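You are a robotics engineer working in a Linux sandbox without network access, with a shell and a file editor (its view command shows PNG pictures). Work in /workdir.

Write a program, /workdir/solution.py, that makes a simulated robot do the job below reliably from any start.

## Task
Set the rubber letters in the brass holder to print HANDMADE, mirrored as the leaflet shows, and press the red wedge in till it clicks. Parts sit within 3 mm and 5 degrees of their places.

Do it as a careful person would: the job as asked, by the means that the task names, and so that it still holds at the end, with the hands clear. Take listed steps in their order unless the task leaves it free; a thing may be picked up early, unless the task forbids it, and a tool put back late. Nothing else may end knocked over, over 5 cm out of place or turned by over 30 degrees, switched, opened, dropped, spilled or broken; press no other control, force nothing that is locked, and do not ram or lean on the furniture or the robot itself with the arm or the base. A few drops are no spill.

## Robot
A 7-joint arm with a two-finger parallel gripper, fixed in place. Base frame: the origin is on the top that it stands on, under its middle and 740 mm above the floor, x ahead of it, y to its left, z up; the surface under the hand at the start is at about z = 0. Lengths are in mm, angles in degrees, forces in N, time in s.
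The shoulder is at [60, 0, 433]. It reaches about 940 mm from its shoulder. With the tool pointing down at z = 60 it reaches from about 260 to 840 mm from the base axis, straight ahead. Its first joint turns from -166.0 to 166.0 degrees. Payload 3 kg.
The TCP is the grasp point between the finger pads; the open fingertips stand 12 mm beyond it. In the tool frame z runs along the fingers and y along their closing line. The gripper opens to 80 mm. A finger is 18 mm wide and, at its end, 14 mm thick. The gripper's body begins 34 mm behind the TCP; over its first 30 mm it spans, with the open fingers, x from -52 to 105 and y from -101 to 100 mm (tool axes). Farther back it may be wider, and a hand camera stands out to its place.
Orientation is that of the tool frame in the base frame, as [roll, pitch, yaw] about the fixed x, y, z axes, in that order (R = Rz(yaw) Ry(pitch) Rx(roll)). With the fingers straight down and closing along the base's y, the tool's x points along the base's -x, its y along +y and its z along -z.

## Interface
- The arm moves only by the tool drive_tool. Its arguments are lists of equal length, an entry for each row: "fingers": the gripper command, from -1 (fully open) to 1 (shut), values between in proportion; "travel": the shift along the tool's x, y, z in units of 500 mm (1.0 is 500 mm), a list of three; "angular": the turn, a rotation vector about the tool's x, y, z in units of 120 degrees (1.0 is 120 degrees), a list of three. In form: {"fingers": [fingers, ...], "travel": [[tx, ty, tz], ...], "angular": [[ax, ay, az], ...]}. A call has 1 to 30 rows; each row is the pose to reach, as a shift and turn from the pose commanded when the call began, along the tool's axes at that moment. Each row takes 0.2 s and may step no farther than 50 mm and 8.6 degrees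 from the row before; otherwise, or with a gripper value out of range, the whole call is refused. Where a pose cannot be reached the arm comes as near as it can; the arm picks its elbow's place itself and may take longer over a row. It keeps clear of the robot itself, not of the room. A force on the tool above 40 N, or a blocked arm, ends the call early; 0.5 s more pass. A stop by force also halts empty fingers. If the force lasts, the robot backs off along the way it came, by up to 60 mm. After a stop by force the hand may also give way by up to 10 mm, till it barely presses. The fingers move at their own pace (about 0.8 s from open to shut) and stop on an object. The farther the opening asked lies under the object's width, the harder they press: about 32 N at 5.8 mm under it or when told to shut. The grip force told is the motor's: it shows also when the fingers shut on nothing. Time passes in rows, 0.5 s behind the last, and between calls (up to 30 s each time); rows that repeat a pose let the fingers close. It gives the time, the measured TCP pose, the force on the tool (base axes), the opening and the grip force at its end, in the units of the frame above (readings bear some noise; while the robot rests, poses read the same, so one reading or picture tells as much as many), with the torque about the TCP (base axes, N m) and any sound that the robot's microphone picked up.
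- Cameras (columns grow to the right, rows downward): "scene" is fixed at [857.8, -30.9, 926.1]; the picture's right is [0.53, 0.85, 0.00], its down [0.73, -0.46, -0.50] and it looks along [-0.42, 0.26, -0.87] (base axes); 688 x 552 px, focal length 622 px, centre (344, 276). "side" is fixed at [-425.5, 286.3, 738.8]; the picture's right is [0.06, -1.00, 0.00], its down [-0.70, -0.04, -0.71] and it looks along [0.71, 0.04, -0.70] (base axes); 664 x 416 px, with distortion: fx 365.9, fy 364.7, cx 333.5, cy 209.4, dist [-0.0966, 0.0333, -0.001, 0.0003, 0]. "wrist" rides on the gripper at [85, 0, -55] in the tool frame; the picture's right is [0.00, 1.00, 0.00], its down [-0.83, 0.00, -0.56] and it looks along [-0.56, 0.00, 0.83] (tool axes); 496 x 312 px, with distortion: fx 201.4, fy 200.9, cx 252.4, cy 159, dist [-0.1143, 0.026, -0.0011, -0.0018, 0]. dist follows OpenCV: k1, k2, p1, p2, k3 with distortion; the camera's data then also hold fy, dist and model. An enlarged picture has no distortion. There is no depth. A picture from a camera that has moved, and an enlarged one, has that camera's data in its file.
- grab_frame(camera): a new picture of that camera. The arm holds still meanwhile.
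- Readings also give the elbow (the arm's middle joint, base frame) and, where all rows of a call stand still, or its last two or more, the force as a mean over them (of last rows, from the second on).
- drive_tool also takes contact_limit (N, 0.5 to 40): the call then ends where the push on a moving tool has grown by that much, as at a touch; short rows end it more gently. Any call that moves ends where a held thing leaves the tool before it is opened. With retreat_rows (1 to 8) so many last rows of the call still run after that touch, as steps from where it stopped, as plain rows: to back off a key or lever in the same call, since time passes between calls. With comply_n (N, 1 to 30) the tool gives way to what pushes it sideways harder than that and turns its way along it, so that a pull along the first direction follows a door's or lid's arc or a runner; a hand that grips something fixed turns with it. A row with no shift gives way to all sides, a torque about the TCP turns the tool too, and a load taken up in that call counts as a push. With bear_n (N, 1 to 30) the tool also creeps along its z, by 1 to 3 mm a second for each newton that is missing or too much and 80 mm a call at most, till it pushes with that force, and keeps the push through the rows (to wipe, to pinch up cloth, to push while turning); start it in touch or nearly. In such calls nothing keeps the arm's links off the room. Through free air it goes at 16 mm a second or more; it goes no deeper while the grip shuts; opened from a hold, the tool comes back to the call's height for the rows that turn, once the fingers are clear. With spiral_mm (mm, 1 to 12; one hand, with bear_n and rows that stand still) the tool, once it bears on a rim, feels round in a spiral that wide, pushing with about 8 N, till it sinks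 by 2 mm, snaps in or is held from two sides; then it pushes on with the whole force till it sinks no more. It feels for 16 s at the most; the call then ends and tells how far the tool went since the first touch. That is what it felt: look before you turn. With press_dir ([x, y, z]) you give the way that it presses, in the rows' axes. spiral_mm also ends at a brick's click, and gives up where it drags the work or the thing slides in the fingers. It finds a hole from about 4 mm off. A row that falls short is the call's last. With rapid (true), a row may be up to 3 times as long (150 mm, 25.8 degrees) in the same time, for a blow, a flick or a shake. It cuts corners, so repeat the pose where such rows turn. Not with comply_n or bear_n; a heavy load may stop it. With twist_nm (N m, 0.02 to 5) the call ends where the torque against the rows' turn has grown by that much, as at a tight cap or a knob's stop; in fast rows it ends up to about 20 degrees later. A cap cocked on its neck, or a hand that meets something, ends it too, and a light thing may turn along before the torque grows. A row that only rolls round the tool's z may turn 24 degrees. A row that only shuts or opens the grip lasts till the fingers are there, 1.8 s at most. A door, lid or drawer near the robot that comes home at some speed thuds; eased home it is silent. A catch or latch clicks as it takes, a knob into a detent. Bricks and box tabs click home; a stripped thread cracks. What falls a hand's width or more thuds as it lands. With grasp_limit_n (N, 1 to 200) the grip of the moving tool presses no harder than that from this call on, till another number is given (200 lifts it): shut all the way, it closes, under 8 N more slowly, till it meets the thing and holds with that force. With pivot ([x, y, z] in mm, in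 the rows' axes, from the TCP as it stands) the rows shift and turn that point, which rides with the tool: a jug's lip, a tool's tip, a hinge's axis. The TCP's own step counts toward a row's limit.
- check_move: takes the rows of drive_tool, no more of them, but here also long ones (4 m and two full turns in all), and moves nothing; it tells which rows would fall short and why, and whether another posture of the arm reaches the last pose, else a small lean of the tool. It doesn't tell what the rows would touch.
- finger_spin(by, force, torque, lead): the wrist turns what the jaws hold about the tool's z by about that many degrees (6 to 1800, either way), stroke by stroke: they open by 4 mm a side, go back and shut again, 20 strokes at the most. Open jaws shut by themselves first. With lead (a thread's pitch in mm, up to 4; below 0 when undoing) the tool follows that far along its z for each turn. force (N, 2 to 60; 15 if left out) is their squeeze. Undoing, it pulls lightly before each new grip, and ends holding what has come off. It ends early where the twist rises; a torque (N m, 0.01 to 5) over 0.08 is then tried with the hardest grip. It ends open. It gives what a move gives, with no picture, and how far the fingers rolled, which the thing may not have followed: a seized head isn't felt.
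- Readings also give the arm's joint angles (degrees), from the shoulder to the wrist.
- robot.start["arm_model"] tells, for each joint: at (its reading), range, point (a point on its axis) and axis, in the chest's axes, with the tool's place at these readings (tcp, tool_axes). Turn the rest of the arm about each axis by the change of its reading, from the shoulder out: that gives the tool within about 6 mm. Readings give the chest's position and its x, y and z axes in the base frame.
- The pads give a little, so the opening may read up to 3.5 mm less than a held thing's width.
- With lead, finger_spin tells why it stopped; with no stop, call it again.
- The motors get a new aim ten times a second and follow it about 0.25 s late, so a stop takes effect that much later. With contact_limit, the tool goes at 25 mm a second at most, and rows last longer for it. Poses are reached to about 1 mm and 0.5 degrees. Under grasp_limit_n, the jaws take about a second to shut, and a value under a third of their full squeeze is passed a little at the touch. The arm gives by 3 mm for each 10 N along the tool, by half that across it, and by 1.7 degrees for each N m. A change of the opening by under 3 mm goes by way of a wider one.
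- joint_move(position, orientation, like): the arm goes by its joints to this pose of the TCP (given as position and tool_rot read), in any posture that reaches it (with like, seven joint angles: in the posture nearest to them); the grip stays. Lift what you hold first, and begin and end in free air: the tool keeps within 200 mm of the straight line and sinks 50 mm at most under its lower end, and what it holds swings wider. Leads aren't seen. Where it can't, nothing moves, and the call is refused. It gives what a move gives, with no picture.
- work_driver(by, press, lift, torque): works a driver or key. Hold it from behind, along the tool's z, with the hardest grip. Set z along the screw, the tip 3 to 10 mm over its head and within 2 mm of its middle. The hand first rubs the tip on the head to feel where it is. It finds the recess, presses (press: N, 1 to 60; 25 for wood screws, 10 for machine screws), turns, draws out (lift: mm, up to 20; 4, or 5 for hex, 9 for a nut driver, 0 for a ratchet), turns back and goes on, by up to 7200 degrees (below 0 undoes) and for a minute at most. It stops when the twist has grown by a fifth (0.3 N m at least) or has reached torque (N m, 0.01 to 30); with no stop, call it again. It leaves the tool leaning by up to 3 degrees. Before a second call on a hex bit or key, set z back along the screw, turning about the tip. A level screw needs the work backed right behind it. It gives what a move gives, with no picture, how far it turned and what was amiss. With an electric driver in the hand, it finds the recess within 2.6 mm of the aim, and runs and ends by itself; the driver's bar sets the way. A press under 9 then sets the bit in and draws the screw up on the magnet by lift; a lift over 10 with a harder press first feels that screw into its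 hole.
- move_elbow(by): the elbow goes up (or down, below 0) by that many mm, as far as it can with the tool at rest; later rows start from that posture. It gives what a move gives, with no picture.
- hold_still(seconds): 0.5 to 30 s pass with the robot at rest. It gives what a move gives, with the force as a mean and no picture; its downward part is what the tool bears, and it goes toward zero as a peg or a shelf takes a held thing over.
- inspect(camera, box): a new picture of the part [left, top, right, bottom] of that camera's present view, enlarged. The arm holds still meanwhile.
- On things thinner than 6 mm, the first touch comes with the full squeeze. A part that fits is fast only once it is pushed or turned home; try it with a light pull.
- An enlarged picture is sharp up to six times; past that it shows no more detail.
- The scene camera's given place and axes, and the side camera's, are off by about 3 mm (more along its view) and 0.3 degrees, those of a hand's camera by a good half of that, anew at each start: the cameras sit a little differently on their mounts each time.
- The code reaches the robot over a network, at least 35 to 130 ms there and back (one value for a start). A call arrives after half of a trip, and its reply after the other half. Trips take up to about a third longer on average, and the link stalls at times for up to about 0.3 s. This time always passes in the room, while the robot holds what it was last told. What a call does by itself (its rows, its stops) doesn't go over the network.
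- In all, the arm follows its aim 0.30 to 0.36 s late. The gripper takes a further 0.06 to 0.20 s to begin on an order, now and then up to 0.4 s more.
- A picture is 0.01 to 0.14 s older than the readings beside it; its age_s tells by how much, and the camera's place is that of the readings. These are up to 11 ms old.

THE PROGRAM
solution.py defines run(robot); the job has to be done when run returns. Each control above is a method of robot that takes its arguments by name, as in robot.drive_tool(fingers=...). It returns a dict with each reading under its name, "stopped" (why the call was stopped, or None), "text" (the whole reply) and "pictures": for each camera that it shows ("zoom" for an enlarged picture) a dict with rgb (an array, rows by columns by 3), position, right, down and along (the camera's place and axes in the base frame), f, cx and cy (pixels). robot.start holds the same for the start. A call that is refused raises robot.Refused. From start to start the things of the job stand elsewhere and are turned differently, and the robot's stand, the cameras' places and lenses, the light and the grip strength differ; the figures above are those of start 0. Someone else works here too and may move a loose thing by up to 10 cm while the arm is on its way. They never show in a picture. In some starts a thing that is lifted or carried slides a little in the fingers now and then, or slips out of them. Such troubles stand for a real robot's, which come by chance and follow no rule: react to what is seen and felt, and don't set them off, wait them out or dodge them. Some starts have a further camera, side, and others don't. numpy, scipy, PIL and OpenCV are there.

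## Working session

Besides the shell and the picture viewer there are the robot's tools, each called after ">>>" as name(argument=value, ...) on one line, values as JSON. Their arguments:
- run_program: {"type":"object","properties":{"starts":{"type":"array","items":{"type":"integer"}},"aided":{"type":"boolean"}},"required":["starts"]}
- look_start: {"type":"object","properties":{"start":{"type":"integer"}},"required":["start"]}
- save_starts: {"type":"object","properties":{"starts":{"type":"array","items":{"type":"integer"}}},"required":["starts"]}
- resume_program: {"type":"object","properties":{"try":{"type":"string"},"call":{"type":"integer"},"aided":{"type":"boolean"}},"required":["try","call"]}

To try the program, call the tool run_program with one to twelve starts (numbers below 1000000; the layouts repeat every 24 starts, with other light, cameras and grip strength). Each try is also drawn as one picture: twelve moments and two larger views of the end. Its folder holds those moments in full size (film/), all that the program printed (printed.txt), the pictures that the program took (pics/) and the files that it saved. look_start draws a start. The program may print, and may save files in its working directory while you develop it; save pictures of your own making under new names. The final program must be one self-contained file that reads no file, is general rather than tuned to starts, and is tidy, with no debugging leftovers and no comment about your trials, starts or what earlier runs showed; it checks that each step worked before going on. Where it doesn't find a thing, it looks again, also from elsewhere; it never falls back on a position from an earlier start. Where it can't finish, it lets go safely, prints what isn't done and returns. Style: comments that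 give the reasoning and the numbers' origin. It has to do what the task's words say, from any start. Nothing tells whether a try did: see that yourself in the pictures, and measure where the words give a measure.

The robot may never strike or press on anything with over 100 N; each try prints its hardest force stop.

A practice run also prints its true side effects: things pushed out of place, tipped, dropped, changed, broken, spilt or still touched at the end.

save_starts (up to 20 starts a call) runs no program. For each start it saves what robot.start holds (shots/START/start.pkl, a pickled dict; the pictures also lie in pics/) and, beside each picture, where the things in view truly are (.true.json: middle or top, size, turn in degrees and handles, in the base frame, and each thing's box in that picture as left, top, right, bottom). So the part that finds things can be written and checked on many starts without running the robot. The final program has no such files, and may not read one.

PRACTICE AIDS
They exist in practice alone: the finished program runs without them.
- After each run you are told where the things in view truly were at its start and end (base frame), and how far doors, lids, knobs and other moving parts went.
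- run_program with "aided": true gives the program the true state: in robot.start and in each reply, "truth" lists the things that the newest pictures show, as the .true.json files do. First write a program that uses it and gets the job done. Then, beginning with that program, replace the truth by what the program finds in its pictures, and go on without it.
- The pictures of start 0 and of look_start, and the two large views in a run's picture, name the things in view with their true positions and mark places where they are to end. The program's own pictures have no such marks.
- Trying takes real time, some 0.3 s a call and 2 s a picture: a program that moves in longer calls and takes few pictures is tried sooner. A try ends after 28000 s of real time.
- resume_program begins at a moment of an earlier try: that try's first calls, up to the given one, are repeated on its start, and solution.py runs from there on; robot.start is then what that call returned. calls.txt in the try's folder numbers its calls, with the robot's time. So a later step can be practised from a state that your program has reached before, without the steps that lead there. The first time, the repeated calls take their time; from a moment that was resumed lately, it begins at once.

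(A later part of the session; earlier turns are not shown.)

```bash
cd /workdir; cat src/50_arm.py
```

```text
# ---------------------------------------------------------------------------------------------
# The arm, the hand and what they must keep clear of
# ---------------------------------------------------------------------------------------------

def skin(low, high, pitch):
    """Points all over the faces of a box."""
    axes = [np.linspace(a, b, max(2, int(np.ceil((b - a) / pitch)) + 1)) for a, b in zip(low, high)]
    points = np.array(list(itertools.product(*axes)))
    return points[(np.isclose(points, low) | np.isclose(points, high)).any(1)]


# The robot's own stand, measured in rectified pictures: the raised plate, its foot, the post on it
# with its head, and the arm's first links.
PLATE = box(np.eye(4), (-200, -130, 74), (150, 210, 101))
STAND = [PLATE, box(np.eye(4), (-90, -95, 0), (120, 95, 75)),
         box(shift(-165, 165), (-26, -26, 100), (26, 26, 880)),
         box(shift(-165, 165), (-80, -80, 880), (80, 80, 1100)),
         box(np.eye(4), (-95, -95, 100), (135, 95, 480))]

# The hand in the tool frame. Its body is 34 mm behind the TCP and widens towards the wrist; the
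# camera is a 26 mm cube on a stalk, and a black box sits opposite. The sizes are the robot's data,
# refined by pictures and by touching the bench with the hand tilted.
CAMERA = shift(85, 0, -55) @ turn("y", -34.3) @ turn("z", 90)
HAND = np.vstack([skin((-22, -102, -60), (22, 102, -34), 15), skin((-33, -105, -150), (33, 105, -70), 22),
                  skin((-52, -21, -90), (-22, 21, -43), 15),
                  apply(CAMERA, skin((-13, -13, -26), (13, 13, 0), 13)),
                  np.linspace((35, 0, -100), (90, 0, -66), 5)])
# A finger, from the middle of its pad: the tip, and the link that slants out to the hand.
FINGERTIP = 12
FINGER = [((-9, 0, -8), (9, 14, FINGERTIP)), ((-11, 3, -40), (11, 27, -14))]


def finger_points(opening):
    one = np.vstack([skin(*FINGER[0], 5), skin(*FINGER[1], 12)]) + (0, opening / 2, 0)
    return np.vstack([one, one * (1, -1, 1)])


def hand_boxes(opening):
    """What of the hand is in the camera's view."""
    sides = [turn("z", angle) @ shift(y=opening / 2) for angle in (0, 180)]
    parts = FINGER + [((-10, 2, -16), (10, 18, -6))]
    return [box(side, *part) for side in sides for part in parts] + [box(np.eye(4), (-23, -102, -60), (23, 102, -34))]


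def riding(tools, points):
    """Points of the tool frame, for each of several tool poses."""
    tools = tools.astype(np.float32)
    return (tools[:, :3, :3] @ np.float32(points.T) + tools[:, :3, 3:]).transpose(0, 2, 1)


def least_gap(spots, obstacles, cap=60.0):
    """For each set of points, their least distance from the obstacles, up to a cap."""
    low, high = spots.min(1), spots.max(1)
    gaps = np.full(len(spots), cap)
    for middle, half in obstacles:
        # Bounding boxes, in the obstacle's axes, pass over the sets that cannot be any nearer.
        over = np.abs(apply(inverse(middle), (low + high) / 2)) - (high - low) / 2 @ np.abs(middle[:3, :3]) - half
        near = length(np.maximum(over, 0)) <= np.maximum(gaps, 0)
        if near.any():
            gaps[near] = np.minimum(gaps[near], gap_to((middle, half), spots[near]).min(1))
    return gaps


def tool_down(yaw, tilt=0.0):
    """The tool's turn with its camera towards yaw; a tilt above 0 lifts the camera."""
    return turn("z", yaw) @ turn("x", 180) @ turn("y", tilt)


class Kinematics:
    """The arm's model from robot.start, for many postures at once."""

    def __init__(self, start):
        model, chest = start["arm_model"], np.array(start["chest position"], float)
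        self.zero = np.array(model["at"], float)
        self.points = np.array(model["point"], float) + chest
        self.axes = np.array(model["axis"], float)
        self.axes /= length(self.axes)[:, None]
        self.tool = pose(np.array(model["tcp"]) + chest, np.array(model["tool_axes"], float).T)
        # 6 degrees of each range are kept for corrections; the elbow stays well short of stretched.
        self.low, self.high = (np.array(model["range"], float) + (6, -6)).T
        self.low[3] = 38

    def forward(self, joints):
        """Tool poses, and each joint's point and axis."""
        joints = np.atleast_2d(joints)
        chain = np.tile(np.eye(4), (len(joints), 1, 1))
        link, points, axes = chain.copy(), [], []
        for point, axis, angle in zip(self.points, self.axes, (joints - self.zero).T):
            points.append(chain[:, :3, :3] @ point + chain[:, :3, 3])
            axes.append(chain[:, :3, :3] @ axis)
            link[:, :3, :3] = Rotation.from_rotvec(np.outer(angle, axis), degrees=True).as_matrix()
            link[:, :3, 3] = point - link[:, :3, :3] @ point
            chain = chain @ link
        return chain @ self.tool, np.stack(points, 1), np.stack(axes, 1)

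    def solve(self, goals, swivel, aside):
        """Postures for tool poses with the elbow and the wrist turned about that far aside."""
        bearing = heading((goals[:, :3, 3] - self.points[0]).T)
        seeds = np.tile([0.0, 30, swivel, 120, aside, 25, 0], (len(goals), 1))
        seeds[:, 0] = bearing - swivel
        seeds[:, 6] = (bearing - aside - heading(goals[:, :3, 1].T) + 90 + 225) % 360 - 225
        return self.follow(goals, seeds, 30)

    def follow(self, goals, seeds, rounds=12):
        """Postures for tool poses near the given postures, and whether each was reached."""
        goals = np.reshape(goals, (-1, 4, 4))
        joints = seeds = np.broadcast_to(seeds, (len(goals), 7))
        for count in range(rounds):
            joints = np.clip(joints, self.low, self.high)
            tools, points, axes = self.forward(joints)
            # A lever of 300 mm makes shifts and turns (in radians) comparable.
            turns = goals[:, :3, :3] @ tools[:, :3, :3].transpose(0, 2, 1)
            error = np.hstack([(goals - tools)[:, :3, 3] / 300, Rotation.from_matrix(turns).as_rotvec()])
            slope = np.concatenate([np.cross(axes, tools[:, None, :3, 3] - points) / 300, axes], 2)
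            # The spare joint goes to keeping the elbow where it was and all joints off their ends.
            pull = np.clip(joints, self.low + 12, self.high - 12) - joints
            pull = np.radians(pull + (seeds - joints) * (0, 0, 0.2, 0, 0.02, 0, 0)) * (count < rounds - 12)
            for _ in range(2):
                solver = slope @ np.linalg.inv(slope.transpose(0, 2, 1) @ slope + 1e-3 * np.eye(6))
                step = pull + np.einsum("nij,nj->ni", solver, error - np.einsum("nij,ni->nj", slope, pull))
                slope[np.where(step < 0, joints <= self.low, joints >= self.high)] = 0
            joints = joints + np.degrees(step / np.maximum(1, np.abs(step).max(1, keepdims=True) / 0.3))
        joints = np.clip(joints, self.low, self.high)
        return joints, (length(error) < 0.003) & (np.abs(joints[:, 2]) < 45)

    def strain(self, joints):
        """A cost for postures with the elbow or the wrist turned aside, or a joint near its end."""
        to_end = np.minimum(joints - self.low, self.high - joints)
        return np.abs(joints) @ (0, 0, 0.3, 0, 0.08, 0, 0) + np.maximum(10 - to_end, 0).sum(-1)

    def balls(self, joints):
        """Balls that cover the wrist, the forearm and the elbow: their middles and radii."""
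        tools, points, axes = self.forward(joints)
        elbow, wrist = points[:, 3], points[:, 5]
        middles = [tools[:, :3, 3] - back * tools[:, :3, 2] for back in (150, 200, 245)]
        middles += [wrist + side * axes[:, 5] for side in (-55, 0, 55)]
        middles += [wrist + share * (elbow - wrist) for share in (0.33, 0.66)]
        middles += [elbow + side * axes[:, 3] for side in (-50, 50)]
        return np.stack(middles, 1), np.array([52, 52, 52, 65, 65, 65, 100, 85, 70, 70])


# How far the elbow and the wrist are turned aside. The elbow is up if it can be, and swings away
# from the post if it must. Close to the base only a wrist turned aside reaches down.
POSTURES = [(0, 0), (30, 0), (-30, 0), (0, 70), (0, -70)]


class Room:
    """The stand, the leaflet, and the walls and the shelf, which the leaflet's frame gives."""

    def __init__(self, kinematics, leaflet):
        self.kinematics, self.leaflet = kinematics, leaflet
        self.sheet = box(leaflet @ turn("x", SHEET_SLOPE), (-SHEET_WIDTH / 2 - 3, -5, -STAND_DEPTH),
                         (SHEET_WIDTH / 2 + 3, SHEET_HEIGHT + 3, 6))
        # The bench ends at walls 200 mm behind the leaflet's edge and 750 mm to its right, and a shelf
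        # on brackets is 590 mm above it. The leaflet stands up to 4 degrees askew, hence the margins.
        self.screens = STAND + [self.sheet]
        self.walls = [self.sheet, box(leaflet, (-2000, 170, 0), (2000, 600, 2000)),
                      box(leaflet, (710, -2000, 0), (1200, 600, 2000)),
                      box(leaflet, (-2000, -50, 570), (2000, 600, 900)),
                      box(leaflet, (-2000, 30, 490), (2000, 600, 600))]

    def on_bench(self, points, border=0):
        local = apply(inverse(self.leaflet), points)
        return ((np.abs(local[..., 0]) < 700 - border) & (local[..., 1] > -560 + border)
                & (local[..., 1] < 160 - border))

    def arm_gap(self, joints):
        middles, radii = self.kinematics.balls(joints)
        gaps = [gap_to(obstacle, middles) for obstacle in self.walls + STAND[:-1]] + [middles[..., 2]]
        column = gap_to(STAND[-1], middles[:, :6]) - radii[:6]
        return np.minimum((np.min(gaps, 0) - radii).min(1), column.min(1))

    def solve(self, goals, kinds=POSTURES):
        """Postures for tool poses, and whether each was reached with the arm in the clear."""
        goals = np.reshape(goals, (-1, 4, 4))
        joints, good = np.zeros((len(goals), 7)), np.zeros(len(goals), bool)
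        for swivel, aside in kinds:
            rest = ~good
            if rest.any():
                joints[rest], good[rest] = self.kinematics.solve(goals[rest], swivel, aside)
                good[rest] &= self.arm_gap(joints[rest]) > 10
        return joints, good

    def postures(self, goal):
        """Each kind of posture that reaches a tool pose."""
        found = (self.solve(goal, [kind]) for kind in POSTURES)
        return (joints[0] for joints, good in found if good[0])

    def free_gap(self, joints, body):
        """The room that postures leave on all sides, with all loose things counted 55 mm high."""
        tools = self.kinematics.forward(joints)[0]
        floor = box(np.eye(4), (-3000, -3000, -500), (3000, 3000, 55))
        spots = riding(tools, np.vstack([HAND, body]))
        return np.minimum(least_gap(spots, self.walls + STAND + [floor]), self.arm_gap(joints))


class Stuck(Exception):
    """A step cannot be done."""


class Arm:
    """The robot's controls, in terms of poses."""

    def __init__(self, robot):
        self.robot, self.kinematics = robot, Kinematics(robot.start)
        self.room = None
        self.reply, self.opening_asked = robot.start, 80.0
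        self.load = None  # the box of what is held, in the tool frame
        self.mount, self.sounds, self.drops = np.eye(4), [], 0
        self.lens = View(robot.start["pictures"]["wrist"])

    @property
    def tool(self):
        angles = Rotation.from_euler("xyz", self.reply["tool_rot"], degrees=True)
        return pose(self.reply["position"], angles.as_matrix())

    @property
    def joints(self):
        return np.array(self.reply["joint angles"], float)

    def call(self, control, **arguments):
        """Works a control and keeps its readings; false if it was refused or stopped."""
        try:
            self.reply = control(**arguments)
        except self.robot.Refused:
            return False
        self.sounds += [line for line in self.reply["text"].splitlines() if line.startswith("heard")]
        return not self.reply["stopped"]

    def drive(self, steps, **options):
        """One call of drive_tool; each row is a shift and a rotation vector in the tool's axes."""
        steps = np.atleast_2d(steps).astype(float)
        return self.call(self.robot.drive_tool, fingers=[float(1 - self.opening_asked / 40)] * len(steps),
                         travel=(steps[:, :3] / 500).tolist(), angular=(steps[:, 3:] / 120).tolist(), **options)

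    def move(self, goal, row=25.0, **options):
        """A straight move in rows of that length; false if it was stopped on the way."""
        while True:
            step = step_of(inverse(self.tool) @ goal)
            rows = int(max(1, np.ceil(length(step[:3]) / row), np.ceil(length(step[3:]) / 6)))
            if not self.drive(np.outer(np.arange(1, min(rows, 30) + 1) / rows, step), **options):
                return False
            if rows <= 30:
                return True

    def settle(self, goal, within=0.35):
        """Trims the pose. The joints have about 0.5 mm of play, so full corrections would overshoot."""
        for _ in range(5):
            step = step_of(inverse(self.tool) @ goal)
            if length(step[:2]) < within and abs(step[2]) < 2 * within and length(step[3:]) < 0.5:
                break
            self.drive(step * (0.6 if length(step[:3]) < 2 else 1.0))

    def grip(self, opening):
        self.opening_asked = float(np.clip(opening, 0, 80))
        self.drive(np.zeros(6))
        self.drive(np.zeros((2, 6)))
        return self.reply["opening"]

    def body(self):
        """Points on the fingers and on what they hold."""
        fingers = finger_points(self.reply["opening"])
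        if self.load is None:
            return fingers
        return np.vstack([fingers, apply(self.load[0], skin(-self.load[1], self.load[1], 10))])

    def route(self, end):
        """Postures that lead to a posture through free air, or None."""
        begin, body = self.joints, self.body()
        ends = self.kinematics.forward([begin, end])[0][:, :3, 3]
        end_gaps = self.room.free_gap(np.array([begin, end]), body)

        def free(a, b):
            line = np.linspace(a, b, int(np.abs(b - a).max() / 3) + 3)
            spots = self.kinematics.forward(line)[0][:, :3, 3]
            # What slips out over the plate or beyond the bench would be out of reach.
            beyond = (gap_to(PLATE, spots * (1, 1, 0) + 90 * UP) < 0) | ~self.room.on_bench(spots)
            if self.load is not None and beyond[1:].any():
                return False
            # An end of the way may itself be tight, as next to the plate; from there it has to open up.
            wanted = (end_gaps - 3 + 0.06 * length(spots[:, None] - ends)).min(1).clip(None, 20)
            return (self.room.free_gap(line, body) > wanted).all()

        if free(begin, end):
            return [end]
        # Detours: over each end, higher and at a middling distance from the shoulder.
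        shoulder = self.kinematics.points[0] * (1, 1, 0)

        def over(joints):
            tool = self.kinematics.forward(joints)[0][0]
            out = (tool[:3, 3] - shoulder) * (1, 1, 0)
            goals = [pose(shoulder + out / length(out) * radius + (0, 0, z)) @ tool_down(heading(out) + 180)
                     for z in (160, 240, 320) for radius in (np.clip(length(out), 330, 620), 400, 320)]
            upright, reached = self.room.solve(goals)
            upright = upright[reached]
            turned = upright.copy()
            turned[:, 6] = joints[6]
            lifted, reached = self.kinematics.follow([shift(z=z) @ tool for z in (50, 110, 200)], joints)
            return [joints] + [q for q in [*lifted[reached], *turned, *upright] if free(joints, q)]

        pairs = itertools.product(over(begin), over(end))
        for a, b in sorted(pairs, key=lambda p: length(p[0] - begin) + length(p[1] - p[0]) + length(end - p[1])):
            if free(a, b):
                return [q for q in (a, b) if q is not begin and q is not end] + [end]
        return None

    def travel(self, end):
        """Goes to a posture through free air; false if there is no way or the move was stopped."""
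        way = self.route(end)
        for target in way or []:
            begin = self.joints
            # Short legs keep the arm on the line in joint space that was checked.
            legs = int(np.ceil(max(np.abs(target - begin)[:6].max() / 40, abs(target - begin)[6] / 120, 1)))
            for joints in np.linspace(begin, target, legs + 1)[1:]:
                tool = self.kinematics.forward(joints)[0][0]
                angles = Rotation.from_matrix(tool[:3, :3]).as_euler("xyz", degrees=True)
                if not self.call(self.robot.joint_move, position=tool[:3, 3].tolist(),
                                 orientation=angles.tolist(), like=joints.tolist()):
                    return False
        return way is not None

    def look_from(self, point, distance, elevations, azimuths=range(0, 360, 20)):
        """Takes the hand camera to the nearest free place that has the point in plain view."""
        goals, costs = [], []
        for azimuth, (rank, elevation), aside, farther in itertools.product(
                azimuths, enumerate(elevations), (0, -20), (1, 1.3)):
            eye = apply(turn("z", azimuth) @ turn("y", -elevation), (distance * farther, 0, 0)) + point
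            # With the tool straight down the camera looks down at 56 degrees.
            goals.append(pose(eye) @ tool_down(azimuth, elevation - 56 + aside) @ pose(-CAMERA[:3, 3]))
            costs.append(60 * rank + 200 * (farther - 1))
        goals = np.array(goals)
        joints, good = self.room.solve(goals)
        good &= self.room.free_gap(joints, self.body()) > 12
        good &= ~hidden(self.room.screens, (goals @ CAMERA)[:, :3, 3], np.asarray(point, float), 2)
        costs = np.array(costs) + length((joints - self.joints) * (1, 1, 1, 1, 1, 1, 0.5))
        order = np.argsort(costs)
        return any(self.travel(joints[i]) for i in order[good[order]][:4])

    def camera(self):
        """The hand camera as it stands now, for aiming."""
        self.lens.pose = self.tool @ CAMERA @ self.mount
        return self.lens

    def view(self, picture):
        view = View(picture, self.mount)
        riders = hand_boxes(self.reply["opening"]) + ([] if self.load is None else [self.load])
        view.screens = moved(self.tool, riders) + (self.room.screens if self.room else [])
        return view

    def frame(self):
        return self.view(self.robot.grab_frame(camera="wrist")["pictures"]["wrist"])

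    def zoom(self, points, border):
        """An enlarged picture of these points, with that many mm round them; None if out of view."""
        lens, points = self.camera(), np.atleast_2d(points)
        if not lens.shows(points.mean(0), 4):
            return None
        rays = apply(inverse(lens.pose), points)
        pixels = cv2.projectPoints(rays, np.zeros(3), np.zeros(3), lens.K, lens.dist)[0][:, 0]
        half = (pixels.max(0) - pixels.min(0)) / 2 + border * lens.scale(points.mean(0))
        half = lens.size * np.clip((half / lens.size).max(), 1 / 12, 0.49)  # sharp up to six times
        middle = np.clip((pixels.max(0) + pixels.min(0)) / 2, half, lens.size - half)
        edges = [int(round(value)) for value in (*(middle - half), *(middle + half))]
        return self.view(self.robot.inspect(camera="wrist", box=edges)["pictures"]["zoom"])
```

```bash
cd /workdir; cat src/60_bench.py
```

```text
# ---------------------------------------------------------------------------------------------
# What is where on the bench
# ---------------------------------------------------------------------------------------------

class Bench:
    """All that the hand camera and the fingers have told of the bench, and the looks that tell it."""

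    CELL = 4.0

    def __init__(self, arm):
        self.arm, self.room = arm, arm.room
        self.holder, self.placed, self.loose = None, [], []
        self.doubts = []  # points where something warm was seen but not made out
        self.bumps = []  # boxes where a finger met something unseen, such as a board's edge
        self.chart = self.room.leaflet @ shift(-700, -560)
        self.bare = np.zeros((180, 350), bool)
        self.cells = apply(self.chart, np.mgrid[0:1, 0:180, 0:350][::-1, 0].transpose(1, 2, 0) * self.CELL)

    def boxes(self, but=None):
        things = [piece.box for piece in self.placed + self.loose if piece is not but]
        return things + ([] if self.holder is None else moved(self.holder, HOLDER_BOXES))

    def obstacles(self, but=None):
        doubts = [box(pose(at * (1, 1, 0)), (-14, -14, 0), (14, 14, 45)) for at in self.doubts]
        return self.boxes(but) + self.bumps + doubts

    def is_bare(self, points):
        column, row, _ = np.moveaxis((apply(inverse(self.chart), points) / self.CELL).round().astype(int), -1, 0)
        return self.bare[row.clip(0, self.bare.shape[0] - 1), column.clip(0, self.bare.shape[1] - 1)]

    def chart_bare(self, view):
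        """Adds the bare bench in a view: smooth ground with a patch 90 mm wide, which no board has."""
        flat = view.flatten(blur(np.log(view.rgb.mean(-1) + 12), 0.8), self.chart, self.CELL, self.bare.shape[::-1])
        # A board's edge changes the brightness by 45 per cent within two cells; soft shadows by far less.
        smooth = np.hypot(*np.gradient(flat)) < 0.06
        smooth &= view.shows(self.cells, 3) & (length(self.cells - view.eye) < 600)
        smooth[smooth] = ~hidden(view.screens, view.eye, self.cells[smooth], 2)
        room = cv2.distanceTransform(np.pad(smooth, 1).astype(np.uint8), cv2.DIST_L2, 5)[1:-1, 1:-1] * self.CELL
        patches = cv2.connectedComponents((room > 9).astype(np.uint8))[1]
        self.bare |= np.isin(patches, patches[room > 45])

    def blobs(self, view, warm):
        """The middles and areas of warm things on the bench that nothing known accounts for."""
        rows, columns = np.nonzero(warm)
        ground = view.on_plane(np.c_[columns, rows], np.zeros(3))
        new = self.room.on_bench(ground) & (length(ground - view.eye) < 620)
        new[new] = ~hidden(view.screens + self.boxes(), view.eye, ground[new], 4)
        left = np.zeros(warm.shape, np.uint8)
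        left[rows[new], columns[new]] = 1
        _, _, sizes, middles = cv2.connectedComponentsWithStats(cv2.morphologyEx(left, cv2.MORPH_OPEN, np.ones((3, 3))))
        spots = view.on_plane(middles[1:], 15 * UP)
        areas = [size / view.scale(spot) ** 2 for size, spot in zip(sizes[1:, cv2.CC_STAT_AREA], spots)]
        # The smallest face that a piece can show, the wedge's head, has 300 mm2.
        return sorted([entry for entry in zip(areas, spots) if entry[0] > 170], key=lambda entry: -entry[0])

    def look(self, pieces=True):
        """Takes a picture from where the hand is and brings the list of things up to date."""
        view = self.arm.frame()
        self.chart_bare(view)
        warm = warmth(view) > 0.2

        def cold(spots, but=None):
            """The share of these points that is in plain view and isn't warm."""
            plain = view.shows(spots, 3) & (length(spots - view.eye) < 560)
            plain &= ~hidden(view.screens + [p.box for p in self.placed + self.loose if p is not but],
                             view.eye, spots, 2)
            return (plain & (sample(warm.astype(np.float32), view.project(spots)[None])[0] < 0.5)).mean()

        self.loose = [p for p in self.loose if cold(apply(p.pose, p.shape.vertices * 0.5), p) < 0.6]
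        self.doubts = [at for at in self.doubts if cold(at + corners((-5, -5, -5), (5, 5, 5))) < 0.6]
        if self.holder is not None and cold(apply(self.holder, skin((-90, -13, 20), (90, 13, 20), 13))) > 0.1:
            self.track_holder(view)
        examined = []
        while True:
            fresh = [(area, at) for area, at in self.blobs(view, warm)
                     if all(length(at - other) > 15 for other in examined)]
            if not fresh:
                return view
            area, at = fresh[0]
            examined.append(at)
            # A piece shows 1300 mm2 at the most, the holder 8800.
            if not (area > 2000 and self.spot_holder(view, at)) and pieces:
                self.examine(at, 8 + 0.35 * np.sqrt(area))

    def close_up(self, points, border, but=None):
        view = self.arm.zoom(points, border)
        if view is not None:
            view.screens += self.boxes(but)
        return view

    def examine(self, at, radius, levels=(3,)):
        """Makes out the thing at a point in an enlarged picture."""
        view = self.close_up(at, radius + 22)
        found = [] if view is None else candidates(view, at, radius, levels)
        self.doubts = [other for other in self.doubts if length(other - at) > 25]
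        if not found or found[0][0] < GOOD_FIT:
            self.doubts.append(at)
            return
        _, shape, T = found[0]
        if all(length(T[:3, 3] - piece.centre) > 12 for piece in self.placed):
            self.loose = [piece for piece in self.loose if length(T[:3, 3] - piece.centre) > 15]
            self.loose.append(Piece(shape, T, view))

    def see(self, piece):
        """Refits a piece from where the hand is; it is struck off if it doesn't show there."""
        view = self.close_up(piece.centre, 32, piece)
        if view is None or in_view(view, piece.shape, piece.pose) < 0.4:
            return False
        if not piece.add(view):
            self.loose.remove(piece)
            self.doubts.append(piece.centre)
        return piece in self.loose

    def study(self, piece):
        """Looks at a piece from the sides that tell what it is and how it is turned."""
        piece.studied = True
        lying = piece.shape is LETTER and abs(piece.pose[2, 2]) < 0.7
        facing = heading(piece.pose[:3, 2] if lying else -piece.pose[:3, 1])
        for sides in ((0, 180) if piece.name else (0,), (180,), (90, 270)):
            azimuths = [facing + side + off for side in sides for off in (-30, 0, 30)]
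            if piece.oriented or piece not in self.loose:
                return
            if self.arm.look_from(piece.centre, 190, (45, 58), azimuths):
                self.see(piece)

    def set_holder(self, T):
        for piece in self.placed:
            piece.pose = T @ inverse(self.holder) @ piece.pose
        self.holder = T

    def holder_view(self, T, points=HOLDER.vertices):
        view = self.arm.zoom(apply(T, points), 10)
        if view is not None:
            view.screens += [piece.box for piece in self.loose]
            view.screens += [(T @ inverse(self.holder) @ piece.pose, piece.shape.half) for piece in self.placed]
        return view

    def spot_holder(self, view, near):
        """Takes the large warm thing near a point for the holder, if it fits and shows its mark."""
        T, score = match_holder(view, near, 90, range(0, 180, 4))
        for end in (T, T @ turn("z", 180)) if score > 0.35 else ():
            zoom = self.holder_view(end)
            if zoom is not None and in_view(zoom, HOLDER, end) > 0.7:
                end, share = fit_holder([zoom], end)
                if share > 0.45 and mark_seen(zoom, end):
                    self.set_holder(end)
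                    return True
        return False

    def track_holder(self, view):
        """Refits the holder, which is loose, about its last pose; false if it doesn't show there."""
        yaws = heading(self.holder[:3, 0]) + np.arange(-40, 41, 4)
        rough, _ = match_holder(view, self.holder[:3, 3], 120, yaws)
        T = self.holder if apart(self.holder, rough)[0] < 6 and apart(self.holder, rough)[1] < 4 else rough
        spots = skin((-100, -22, 0), (100, 22, 25), 22)
        spots = spots[view.shows(apply(T, spots))]
        zoom = self.holder_view(T, spots) if len(spots) else None
        T, share = fit_holder([zoom], T) if zoom else (T, 0)
        if share > 0.5:
            self.set_holder(T)
        return share > 0.5

    def calibrate(self):
        """Solves for the hand camera's place and the holder's, from far and near looks round it."""
        views, ends = [], [rectangle(20, 22, 15) + (x, 0, 0) for x in (-80, 80)]
        facing = heading(self.holder[:3, 0])
        for azimuth, distance, aim in ((0, 150, 70), (90, 260, 0), (180, 150, -70), (270, 260, 0)):
            if self.arm.look_from(apply(self.holder, (aim, 0, 15)), distance, (55, 70),
                                  [facing + azimuth + off for off in (-25, 0, 25)]):
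                parts = [ends[aim > 0] * (1, 1.6, 1)] if aim else [HOLDER.vertices] + ends
                views += [self.holder_view(self.holder, part) for part in parts]
        views = [view for view in views if view is not None]
        T, share, mount = fit_holder(views, self.holder, self.arm.mount)
        T, share, mount = fit_holder(views, T, mount)
        if share > 0.55:
            self.holder, self.arm.mount = T, mount
        return share > 0.55

    def look_at_holder(self, sides, distance=230, elevations=(56, 45, 68), x=0.0):
        """Looks at the holder from one of these sides, counted from its red end; false if it isn't there."""
        facing = heading(self.holder[:3, 0])
        azimuths = [facing + side + off for side in sides for off in (-25, 0, 25)]
        return (self.arm.look_from(apply(self.holder, (x, 0, 25)), distance, elevations, azimuths)
                and self.track_holder(self.look()))

    def find_holder(self):
        """Makes sure of the holder's pose, and searches for it if it has gone."""
        if self.holder is not None and (self.look_at_holder((0, 180)) or self.look_at_holder((90, 270), 300)):
            return
        near = apply(self.room.leaflet, (0, -220, 0)) if self.holder is None else self.holder[:3, 3]
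        last = self.holder
        if not self.search(near, lambda: self.holder is not last, pieces=False):
            raise Stuck("the holder was not found")

    def search(self, near, done, radius=2000, pieces=True):
        """Looks over the bench within reach, from a point outwards, till done() holds.

        The second round looks from lower down, to see under the plate's edge and behind things.
        """
        spots = self.cells[4::8, 4::8].reshape(-1, 3) + 15 * UP
        spots = spots[(length((spots - self.arm.kinematics.points[0])[:, :2]) < 900) & (length(spots - near) < radius)
                      & (gap_to(PLATE, spots + 75 * UP) > -10) & (gap_to(self.room.sheet, spots) > 8)]
        for elevations in ((75, 60, 45), (42, 55)):
            unseen = spots
            while len(unseen) and not done():
                crowd = (length(unseen[:, None] - unseen) < 150).sum(1)
                aim = unseen[np.argmax(crowd - length(unseen - near) / 9)]
                seen = length(unseen - aim) < 60
                if self.arm.look_from(aim, 330, elevations):
                    view = self.look(pieces)
                    seen |= (view.shows(unseen, 15) & (length(unseen - view.eye) < 520)
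                             & ~hidden(view.screens, view.eye, unseen, 8))
                unseen = unseen[~seen]
        return done()

    def search_holder(self):
        """Looks for a piece that fell into or onto the holder, where its tint doesn't give it away."""
        if not self.look_at_holder((90, 270), 220, (60, 45)):
            return
        doubts = list(self.doubts)
        for x in range(-80, 100, 27):
            filled = any(length(apply(self.holder, (x, 0, 27)) - piece.centre) < 11 for piece in self.placed)
            self.examine(apply(self.holder, (x, 0, 55 if filled else 28)), 20, (45,) if filled else (9, 25))
        self.doubts = doubts

    def missing(self):
        """The names of the pieces that are still needed and not known."""
        needed = collections.Counter(name for name, _ in STEPS[len(self.placed):])
        return needed - collections.Counter(piece.name for piece in self.loose)

    def take_stock(self, near):
        """Looks till all pieces that are still needed are known: about a point, in the holder, everywhere."""
        visited = []

        def complete():
            while self.missing():
                unnamed = [piece for piece in self.loose if not (piece.name or piece.studied)]
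                doubts = [at for at in self.doubts if all(length(at - other) > 25 for other in visited)]
                if unnamed:
                    self.study(unnamed[0])
                elif doubts:
                    visited.append(min(doubts, key=lambda at: length(at - self.arm.tool[:3, 3])))
                    self.clear_doubt(visited[-1])
                else:
                    return False
            return True

        if not self.search(near, complete, 130):
            if length(near - self.holder[:3, 3]) < 250 and self.arm.drops:
                self.search_holder()
            if not self.search(near, complete):
                self.search_holder()

    def clear_doubt(self, at):
        """Looks closely at what wasn't made out, from up to three sides."""
        for azimuths in (range(0, 360, 20), *(range(first, first + 90, 20) for first in (0, 120, 240))):
            if any(length(at - other) < 25 for other in self.doubts) and self.arm.look_from(at, 200, (65, 50), azimuths):
                self.look()

    def seated(self, step):
        """The piece of a step, if it shows from where the hand is in its slot and rightly turned; else None."""
        name, slot = STEPS[step]
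        shape, T = WEDGE if name == "wedge" else LETTER, self.holder @ slot
        view = self.arm.zoom(T[:3, 3] + 10 * UP, 28)
        if view is None:
            return None
        view.screens += [each for each in self.boxes() if length(each[0][:3, 3] - T[:3, 3]) > 9]
        found, share = fit([view], shape, T, (3, 0.3, 0.3, 0.5, 1, 0.5), T[:3, :3], (1.5, 1.5, 1, 0.7, 0.5))
        piece = Piece(shape, found, view)
        # The job allows 3 mm and 5 degrees; what is left of that is for the errors of this measure.
        distance, angle = apart(T, piece.pose)
        return piece if share > 0.5 and piece.name == name and distance < 2 and angle < 3 else None

    def check_row(self):
        """Checks the row from its labels' side. From the first fault on, its pieces count as loose."""
        for step in range(len(self.placed)):
            x = STEPS[step][1][0, 3]
            # One look serves three pieces; a piece that fails is given another from a different side.
            if step % 3 == 0:
                self.look_at_holder((270,), 190, (45, 56), x + 20)
            if not (self.seated(step) or self.look_at_holder((90, 0, 180), 190, x=x) and self.seated(step)):
                self.placed, self.loose = self.placed[:step], self.loose + self.placed[step + 1:]
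                return False
        return True
```

```bash
cd /workdir; cat src/70_plan.py
```

```text
# ---------------------------------------------------------------------------------------------
# Choosing grips and places
# ---------------------------------------------------------------------------------------------

PAD = np.mgrid[-8:9:2.0, 0:1, -7:12:2.0].reshape(3, -1).T  # the pad's face, in cells of 4 mm2
PLAY = 12  # the fingers open by this much more than a piece is wide
LOW, HIGH = 28, 72  # the fingers are clear of a piece 28 mm back; at 72 mm all is clear of the parts

# How the closing line may be turned from square to a piece, about the upright and out of the level.
# A lean of 29 degrees reaches the farthest before the hand's end comes down on the bench.
SQUARE = [(0, 0)]
SKEWED = [(skew, 0) for skew in (15, -15, 30, -30, 45)]
LEANING = list(itertools.product((0, 15, -15), (15, -15, 29, -29)))

# A way leads from a pose into free air: shifts from that pose, and the posture at the last of them.
Way = collections.namedtuple("Way", "shifts joints")
Grip = collections.namedtuple("Grip", "held width way askew")
Place = collections.namedtuple("Place", "pose way in_slot")


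def grips(shape, T, turns=SQUARE):
    """Ways to hold a piece, for each closing line: its width, and tool poses with tilts and costs.

    The fingers close across two faces, or askew to them, and the hand tilts about the closing line.
    """
    faces, axes = ConvexHull(shape.vertices).equations, np.vstack([np.eye(3), -np.eye(3)])
    for across in axes[np.abs(axes @ T[2, :3]) < 0.6]:
        down = min(axes[axes @ across == 0], key=lambda axis: axis @ T[2, :3])
        square = pose(rot=np.c_[np.cross(across, down), across, down])
        half = np.abs(square[:3, :3].T @ shape.half)
        offsets = [(u, 0, w - half[2]) for u in (0, 2, -2, 4, -4, 6, -6, 9, -9, 12, -12, 15, -15)
                   for w in range(-7, 8, 2) if abs(u) < half[0]]
        tilts = np.repeat([-40, -30, -20, -10, 0, 10, 20, 30, 40, 45, 50], len(offsets))
        tools = np.tile(np.eye(4), (len(tilts), 1, 1))
        tools[:, :3, :3] = Rotation.from_rotvec(np.outer(tilts, (0, 1, 0)), degrees=True).as_matrix()
        tools[:, :3, 3] = np.resize(offsets, (len(tilts), 3))
        sides = shape.vertices @ across
        pads = [riding(square @ tools, PAD + (0, y, 0)) for y in (sides.min() + 0.5, sides.max() - 0.5)]
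        area = 4.0 * np.all([(faces[:, :3] @ pad.transpose(0, 2, 1) + faces[:, 3:]).max(1) < 0 for pad in pads], 0).sum(1)
        # The hand's body and its camera must not touch the piece either.
        good = (area > 60) & (least_gap(riding(square @ tools, HAND[HAND[:, 2] > -61]),
                                        [(np.eye(4), shape.half)], 8.0) > 6)
        costs = 4000 / np.maximum(area, 1) + 0.2 * np.abs(tilts) + 0.2 * np.abs(tools[:, 0, 3])
        for skew, lean in turns:
            frame = square @ turn("z", skew) @ turn("x", lean)
            # A lean lifts one finger, which still has to reach over the piece's edge.
            keep = good & (area > 6 * abs(lean))
            yield (2 * np.abs(frame[:3, 1]) @ shape.half, T @ frame @ tools[keep], tilts[keep],
                   costs[keep] + 0.3 * (abs(skew) + abs(lean)))


def resting(shape, rest, at=np.zeros(3), yaw=0.0):
    """The pose of a shape that rests on the bench."""
    return pose(at * (1, 1, 0) - UP * apply(rest, shape.vertices)[:, 2].min()) @ turn("z", yaw) @ rest


def rests_for(piece):
    """The rests to set a piece down in: upright if the grip allows; else lying, for another go.

    The wedge stands on a narrow tip and falls over at 4 degrees to its slope, but only at 15 to
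    its flat side, so it is set down leaning that way.
    """
    if piece.shape is WEDGE:
        return turn("y", -4), [rest for rest, _ in RESTS[WEDGE] if abs(rest[2, 2]) < 0.9]
    return np.eye(4), [turn("y", 90) @ turn("z", roll) for roll in range(0, 360, 90)]


class Planner:
    """Weighs grips and places by how much room they leave. All costs are on one scale."""

    def __init__(self, bench):
        self.bench, self.arm, self.room = bench, bench.arm, bench.room
        self.kinematics = self.arm.kinematics

    def crowding(self, tools, openings, obstacles=None, level=0.0, least=1.2):
        """A cost for each tool pose for being near things; infinite under the least gap.

        Where the bench isn't known to be bare there may be a board, with rims up to 18 mm. With no
        obstacles given, the pose is weighed as if on an endless bare bench.
        """
        tools = np.reshape(tools, (-1, 4, 4))
        fingers = riding(tools, np.vstack([finger_points(opening) for opening in openings]))
        hand = riding(tools, HAND)
        heights, things = hand[..., 2].copy(), []
        if obstacles is not None:
            low = heights < 40
            heights[low] -= 18 * ~self.bench.is_bare(hand[low])
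            things = obstacles + STAND + self.room.walls
        finger_gap = np.minimum(least_gap(fingers, things, 15.0), fingers[..., 2].min(1) - level)
        # The hand's points are far enough apart for a corner to reach 3 mm between them.
        hand_gap = np.minimum(least_gap(hand, things, 40.0) - 3, heights.min(1))
        free = (finger_gap > least) & (hand_gap > least)
        return np.where(free, 20 / np.maximum(finger_gap, 0.1) + 60 / np.maximum(hand_gap, 0.1), np.inf)

    def way_out(self, tool, joints, width, obstacles, load, straight=False):
        """A way from a tool pose into free air, both with open fingers and with the load; or None.

        It is straight up if it can be; next to the plate it first leads back and away from that.
        """
        spots = apply(load[0], skin(-load[1], load[1], 7))
        lowest = apply(tool, np.vstack([HAND, finger_points(width), spots]))[:, 2].min()
        across, back, at = tool[:3, 1], -tool[:3, 2], tool[:3, 3] * (1, 1, 0) + 90 * UP
        away = np.array([gap_to(PLATE, at + step) - gap_to(PLATE, at - step) for step in np.eye(3)]) * (1, 1, 0)
        ways = itertools.product((UP, back, back * (1, 1, 0) + 0.2 * UP), (0, 50, 100))
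        for first, aside in [(UP, 0)] if straight else ways:
            first = first - across * (first @ across)
            shifts = [LOW * first / length(first)]
            shifts += [shifts[0] + aside * away / (length(away) + 1e-9)] * (aside > 0)
            shifts += [shifts[-1] + UP * max(HIGH - lowest - shifts[-1][2], 15)]
            line = np.vstack([np.linspace(a, b, 6) for a, b in zip([np.zeros(3)] + shifts, shifts)])
            tools = np.array([pose(step) @ tool for step in line])
            if (np.isinf(self.crowding(tools, [width + PLAY], obstacles + moved(tool, [load]), least=0.2)).any()
                    or least_gap(riding(tools, spots), obstacles + STAND + self.room.walls)[1:].min() < -2.5):
                continue
            postures, reached = self.kinematics.follow(tools, joints, 20)
            if (reached.all() and np.abs(np.diff(postures, axis=0)).max() < 20
                    and self.room.arm_gap(postures).min() > 5):
                return Way(shifts, postures[-1])
        return None

    def slot_place(self, piece, held, width, slot, least):
        """The slot as a place for a piece held so, or None. It is entered from straight above."""
        target, obstacles = self.bench.holder @ slot, self.bench.obstacles(piece)
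        tool = target @ inverse(held)
        if abs(held[1, 1]) < 0.98 or np.isinf(self.crowding(tool, [width, width + PLAY], obstacles, least=least)[0]):
            return None
        for joints in self.room.postures(tool):
            way = self.way_out(tool, joints, width, obstacles, (held, piece.shape.half), straight=True)
            if way:
                return Place(target, way, True)
        return None

    def spots(self, piece):
        """Bare spots where the hand can work from all sides: roomy ones on the piece's way first."""
        room = cv2.distanceTransform(self.bench.bare.astype(np.uint8), cv2.DIST_L2, 5)[::7, ::7] * self.bench.CELL
        spots, room = self.bench.cells[::7, ::7][room > 20], room[room > 20]
        reach = length((spots - self.kinematics.points[0])[:, :2])
        good = (reach > 360) & (reach < 740) & self.room.on_bench(spots, 60)
        good &= least_gap(spots[:, None] + 10 * UP, self.bench.obstacles(piece), 100.0) > 55
        good &= least_gap(spots[:, None] + 90 * UP, STAND + self.room.walls, 200.0) > 135
        costs = length(spots - piece.centre) + length(spots - self.bench.holder[:3, 3]) - 2 * room.clip(0, 60)
        return spots[good][np.argsort(costs[good])][:90]

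    def next_grips(self, piece, rest):
        """The grip that stands a piece up from a lying rest where nothing is in the way, if any."""
        lying, upright = resting(piece.shape, rest), resting(piece.shape, rests_for(piece)[0])
        options = []
        for width, tools, _, costs in grips(piece.shape, lying) if abs(rest[2, 2]) < 0.7 else []:
            costs = costs + self.crowding(tools, [width]) + self.crowding(upright @ inverse(lying) @ tools, [width])
            options += [(cost, inverse(tool) @ lying) for cost, tool in zip(costs, tools) if np.isfinite(cost)]
        return [held for _, held in sorted(options, key=lambda entry: entry[0])[:1]]

    def bench_place(self, piece, held, width, rest, joints, least):
        """A bare spot to set a piece down in a rest, with room to take it up again; or None."""
        if np.isinf(self.crowding(resting(piece.shape, rest) @ inverse(held), [width], least=least)[0]):
            return None
        spots, obstacles = self.spots(piece), self.bench.obstacles(piece)
        helds = self.next_grips(piece, rest) + [held]
        for first in range(0, len(spots), 15):
            targets = np.array([resting(piece.shape, rest, at, yaw)
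                                for at in spots[first:first + 15] for yaw in range(0, 360, 24)])
            costs = sum(self.crowding(targets @ inverse(each), [width + PLAY], obstacles, least=least) for each in helds)
            for each in helds:
                targets, costs = targets[np.isfinite(costs)], costs[np.isfinite(costs)]
                postures, reached = self.room.solve(targets @ inverse(each))
                costs = np.where(reached, costs + self.kinematics.strain(postures), np.inf)
            costs += 0.1 * length(postures - joints)
            for i in [i for i in np.argsort(costs) if reached[i]][:5]:
                way = self.way_out(targets[i] @ inverse(held), postures[i], width, obstacles, (held, piece.shape.half))
                if way:
                    return Place(targets[i], way, False)
        return None

    def spot_free(self, piece, grip, place):
        """Whether a place on the bench still suits, after a look at it and at the piece in the hand."""
        obstacles = self.bench.obstacles(piece)
        room = self.crowding(place.pose @ inverse(grip.held), [grip.width + PLAY], obstacles, least=0.2)
        return np.isfinite(room[0]) and least_gap(place.pose[None, None, :3, 3], obstacles)[0] > 30

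    def place(self, piece, grip, slot):
        """Where the piece in the hand goes: to its slot, or else down on the bench; None if nowhere."""
        upright, lying = rests_for(piece)
        place = slot is not None and not grip.askew and self.slot_place(piece, grip.held, grip.width, slot, 0.2)
        lying.sort(key=lambda rest: -rest[2, :3] @ piece.pose[2, :3])
        for rest in [upright] + lying + [pose(rot=piece.pose[:3, :3])]:
            place = place or self.bench_place(piece, grip.held, grip.width, rest, self.arm.joints, 0.5)
        return place or None

    def grip(self, piece, slot):
        """The best grip for the farthest aim that a piece can be taken to in one go, or None."""
        obstacles = self.bench.obstacles(piece)
        (upright, lying), present = rests_for(piece), pose(rot=piece.pose[:3, :3])
        aims = [[None]] * (slot is not None) + [[upright], lying, [present]]
        for turns in (SQUARE, SKEWED, LEANING):
            lines = []
            for width, tools, tilts, costs in grips(piece.shape, piece.pose, turns):
                costs = costs + self.crowding(tools, [width, width + PLAY], obstacles, piece.level)
                # At the end of the reach every millimetre towards the shoulder counts.
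                costs += 2 * np.maximum(length(tools[:, :3, 3] - self.kinematics.points[0]) - 900, 0)
                free = np.isfinite(costs)
                if free.any():
                    lines.append((width, tools[free], tilts[free], costs[free]))
            for rests in aims if turns is SQUARE else [[present]]:
                grip = self.grip_for(piece, lines, rests, slot, turns is not SQUARE)
                if grip:
                    return grip
        return None

    def grip_for(self, piece, lines, rests, slot, askew):
        """The best of these grips that also fits at one of the rests; no rest stands for the slot."""
        obstacles, options = self.bench.obstacles(piece), []
        for (width, tools, tilts, costs), rest in itertools.product(lines, rests):
            target = self.bench.holder @ slot if rest is None else resting(piece.shape, rest)
            ends = target @ inverse(piece.pose) @ tools
            if abs(ends[0, 2, 1]) > 0.6 or (rest is None and abs(ends[0, :3, 1] @ target[:3, 1]) < 0.98):
                continue
            costs = costs + self.crowding(ends, [width, width + PLAY], obstacles if rest is None else None)
            for tilt in np.unique(tilts[np.isfinite(costs)]):
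                i = np.argmin(np.where(tilts == tilt, costs, np.inf))
                options.append((costs[i], width, tools[i], ends[i], rest))
        if not options:
            return None
        costs, _, tools, ends, _ = zip(*options)
        postures, reached = self.room.solve(tools)
        costs = costs + self.kinematics.strain(postures) + 0.02 * length(postures - self.arm.joints)
        if rests[0] is None:
            finals, there = self.room.solve(ends)
            costs, reached = costs + self.kinematics.strain(finals), reached & there
        for i in [i for i in np.argsort(costs) if reached[i]][:12]:
            _, width, tool, _, rest = options[i]
            held = inverse(tool) @ piece.pose
            way = self.way_out(tool, postures[i], width, obstacles, (held, piece.shape.half))
            if way and (self.slot_place(piece, held, width, slot, 1.2) if rest is None else
                        self.bench_place(piece, held, width, rest, way.joints, 1.2)):
                return Grip(held, width, way, askew)
        return None

    def blockers(self, slot):
        """The loose pieces where a piece and the fingers round it go down to a slot."""
        at = self.bench.holder @ shift(slot[0, 3])
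        zone = [box(at, (-9, -9, 9), (22, 9, 100)), box(at, (-14, -44, 27), (18, 44, 100))]
        return [piece for piece in self.bench.loose
                if least_gap(apply(piece.pose, skin(-piece.shape.half, piece.shape.half, 5))[None], zone)[0] < 0]

    def slots_roomy(self, holder):
        """Whether the stand, the walls and the arm's reach leave the hand 5 mm at each empty slot."""
        slots = [slot for _, slot in STEPS[len(self.bench.placed):]]
        tools = np.array([holder @ slot @ shift(z=14) @ tool_down(yaw, tilt)
                          for slot in slots for yaw in (0, 180) for tilt in (-15, 0, 15, 30)])
        good = np.isfinite(self.crowding(tools, [20 + PLAY], [], least=5))
        if good.reshape(len(slots), -1).any(1).all():
            good[good] = self.room.solve(tools[good])[1]
        return good.reshape(len(slots), -1).any(1).all()

    def holder_drag(self):
        """The shortest free drag that gives all slots room: a grip on the holder's walls, and the shift."""
        bench, holder = self.bench, self.bench.holder
        outline = apply(holder, skin((-100, -22, 5), (100, 22, 5), 8))
        footprint = box(holder, (-100, -22, 0), (100, 22, 25))
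        others = [piece.box for piece in bench.loose] + STAND + self.room.walls
        tools = np.array([holder @ shift(x, 0, 24) @ tool_down(yaw, tilt)
                          for x in (0, 30, -30, 60, -60) for tilt in (0, 15) for yaw in (0, 180)])
        tools = tools[np.isfinite(self.crowding(tools, [38 + PLAY], bench.obstacles()))]
        for far, angle in itertools.product((15, 30, 45, 70, 100), range(0, 360, 30)):
            drag = apply(turn("z", angle), (far, 0, 0))
            swept = np.vstack([outline + drag * share for share in np.linspace(0, 1, 5)])
            # The chart has no bare cells right next to the holder's own edges.
            if (least_gap(swept[None], others)[0] < 5 or not bench.is_bare(swept[gap_to(footprint, swept) > 22]).all()
                    or not self.slots_roomy(pose(drag) @ holder)):
                continue
            for tool in tools[np.isfinite(self.crowding(pose(drag) @ tools, [38 + PLAY], others))]:
                for joints in self.room.postures(tool):
                    postures, reached = self.kinematics.follow(
                        [pose(step) @ tool for step in (drag, drag + HIGH * UP, HIGH * UP)], joints, 20)
                    if reached.all():
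                        return Grip(inverse(tool) @ holder, 38, Way([LOW * UP, HIGH * UP], postures[-1]), False), drag
        return None
```

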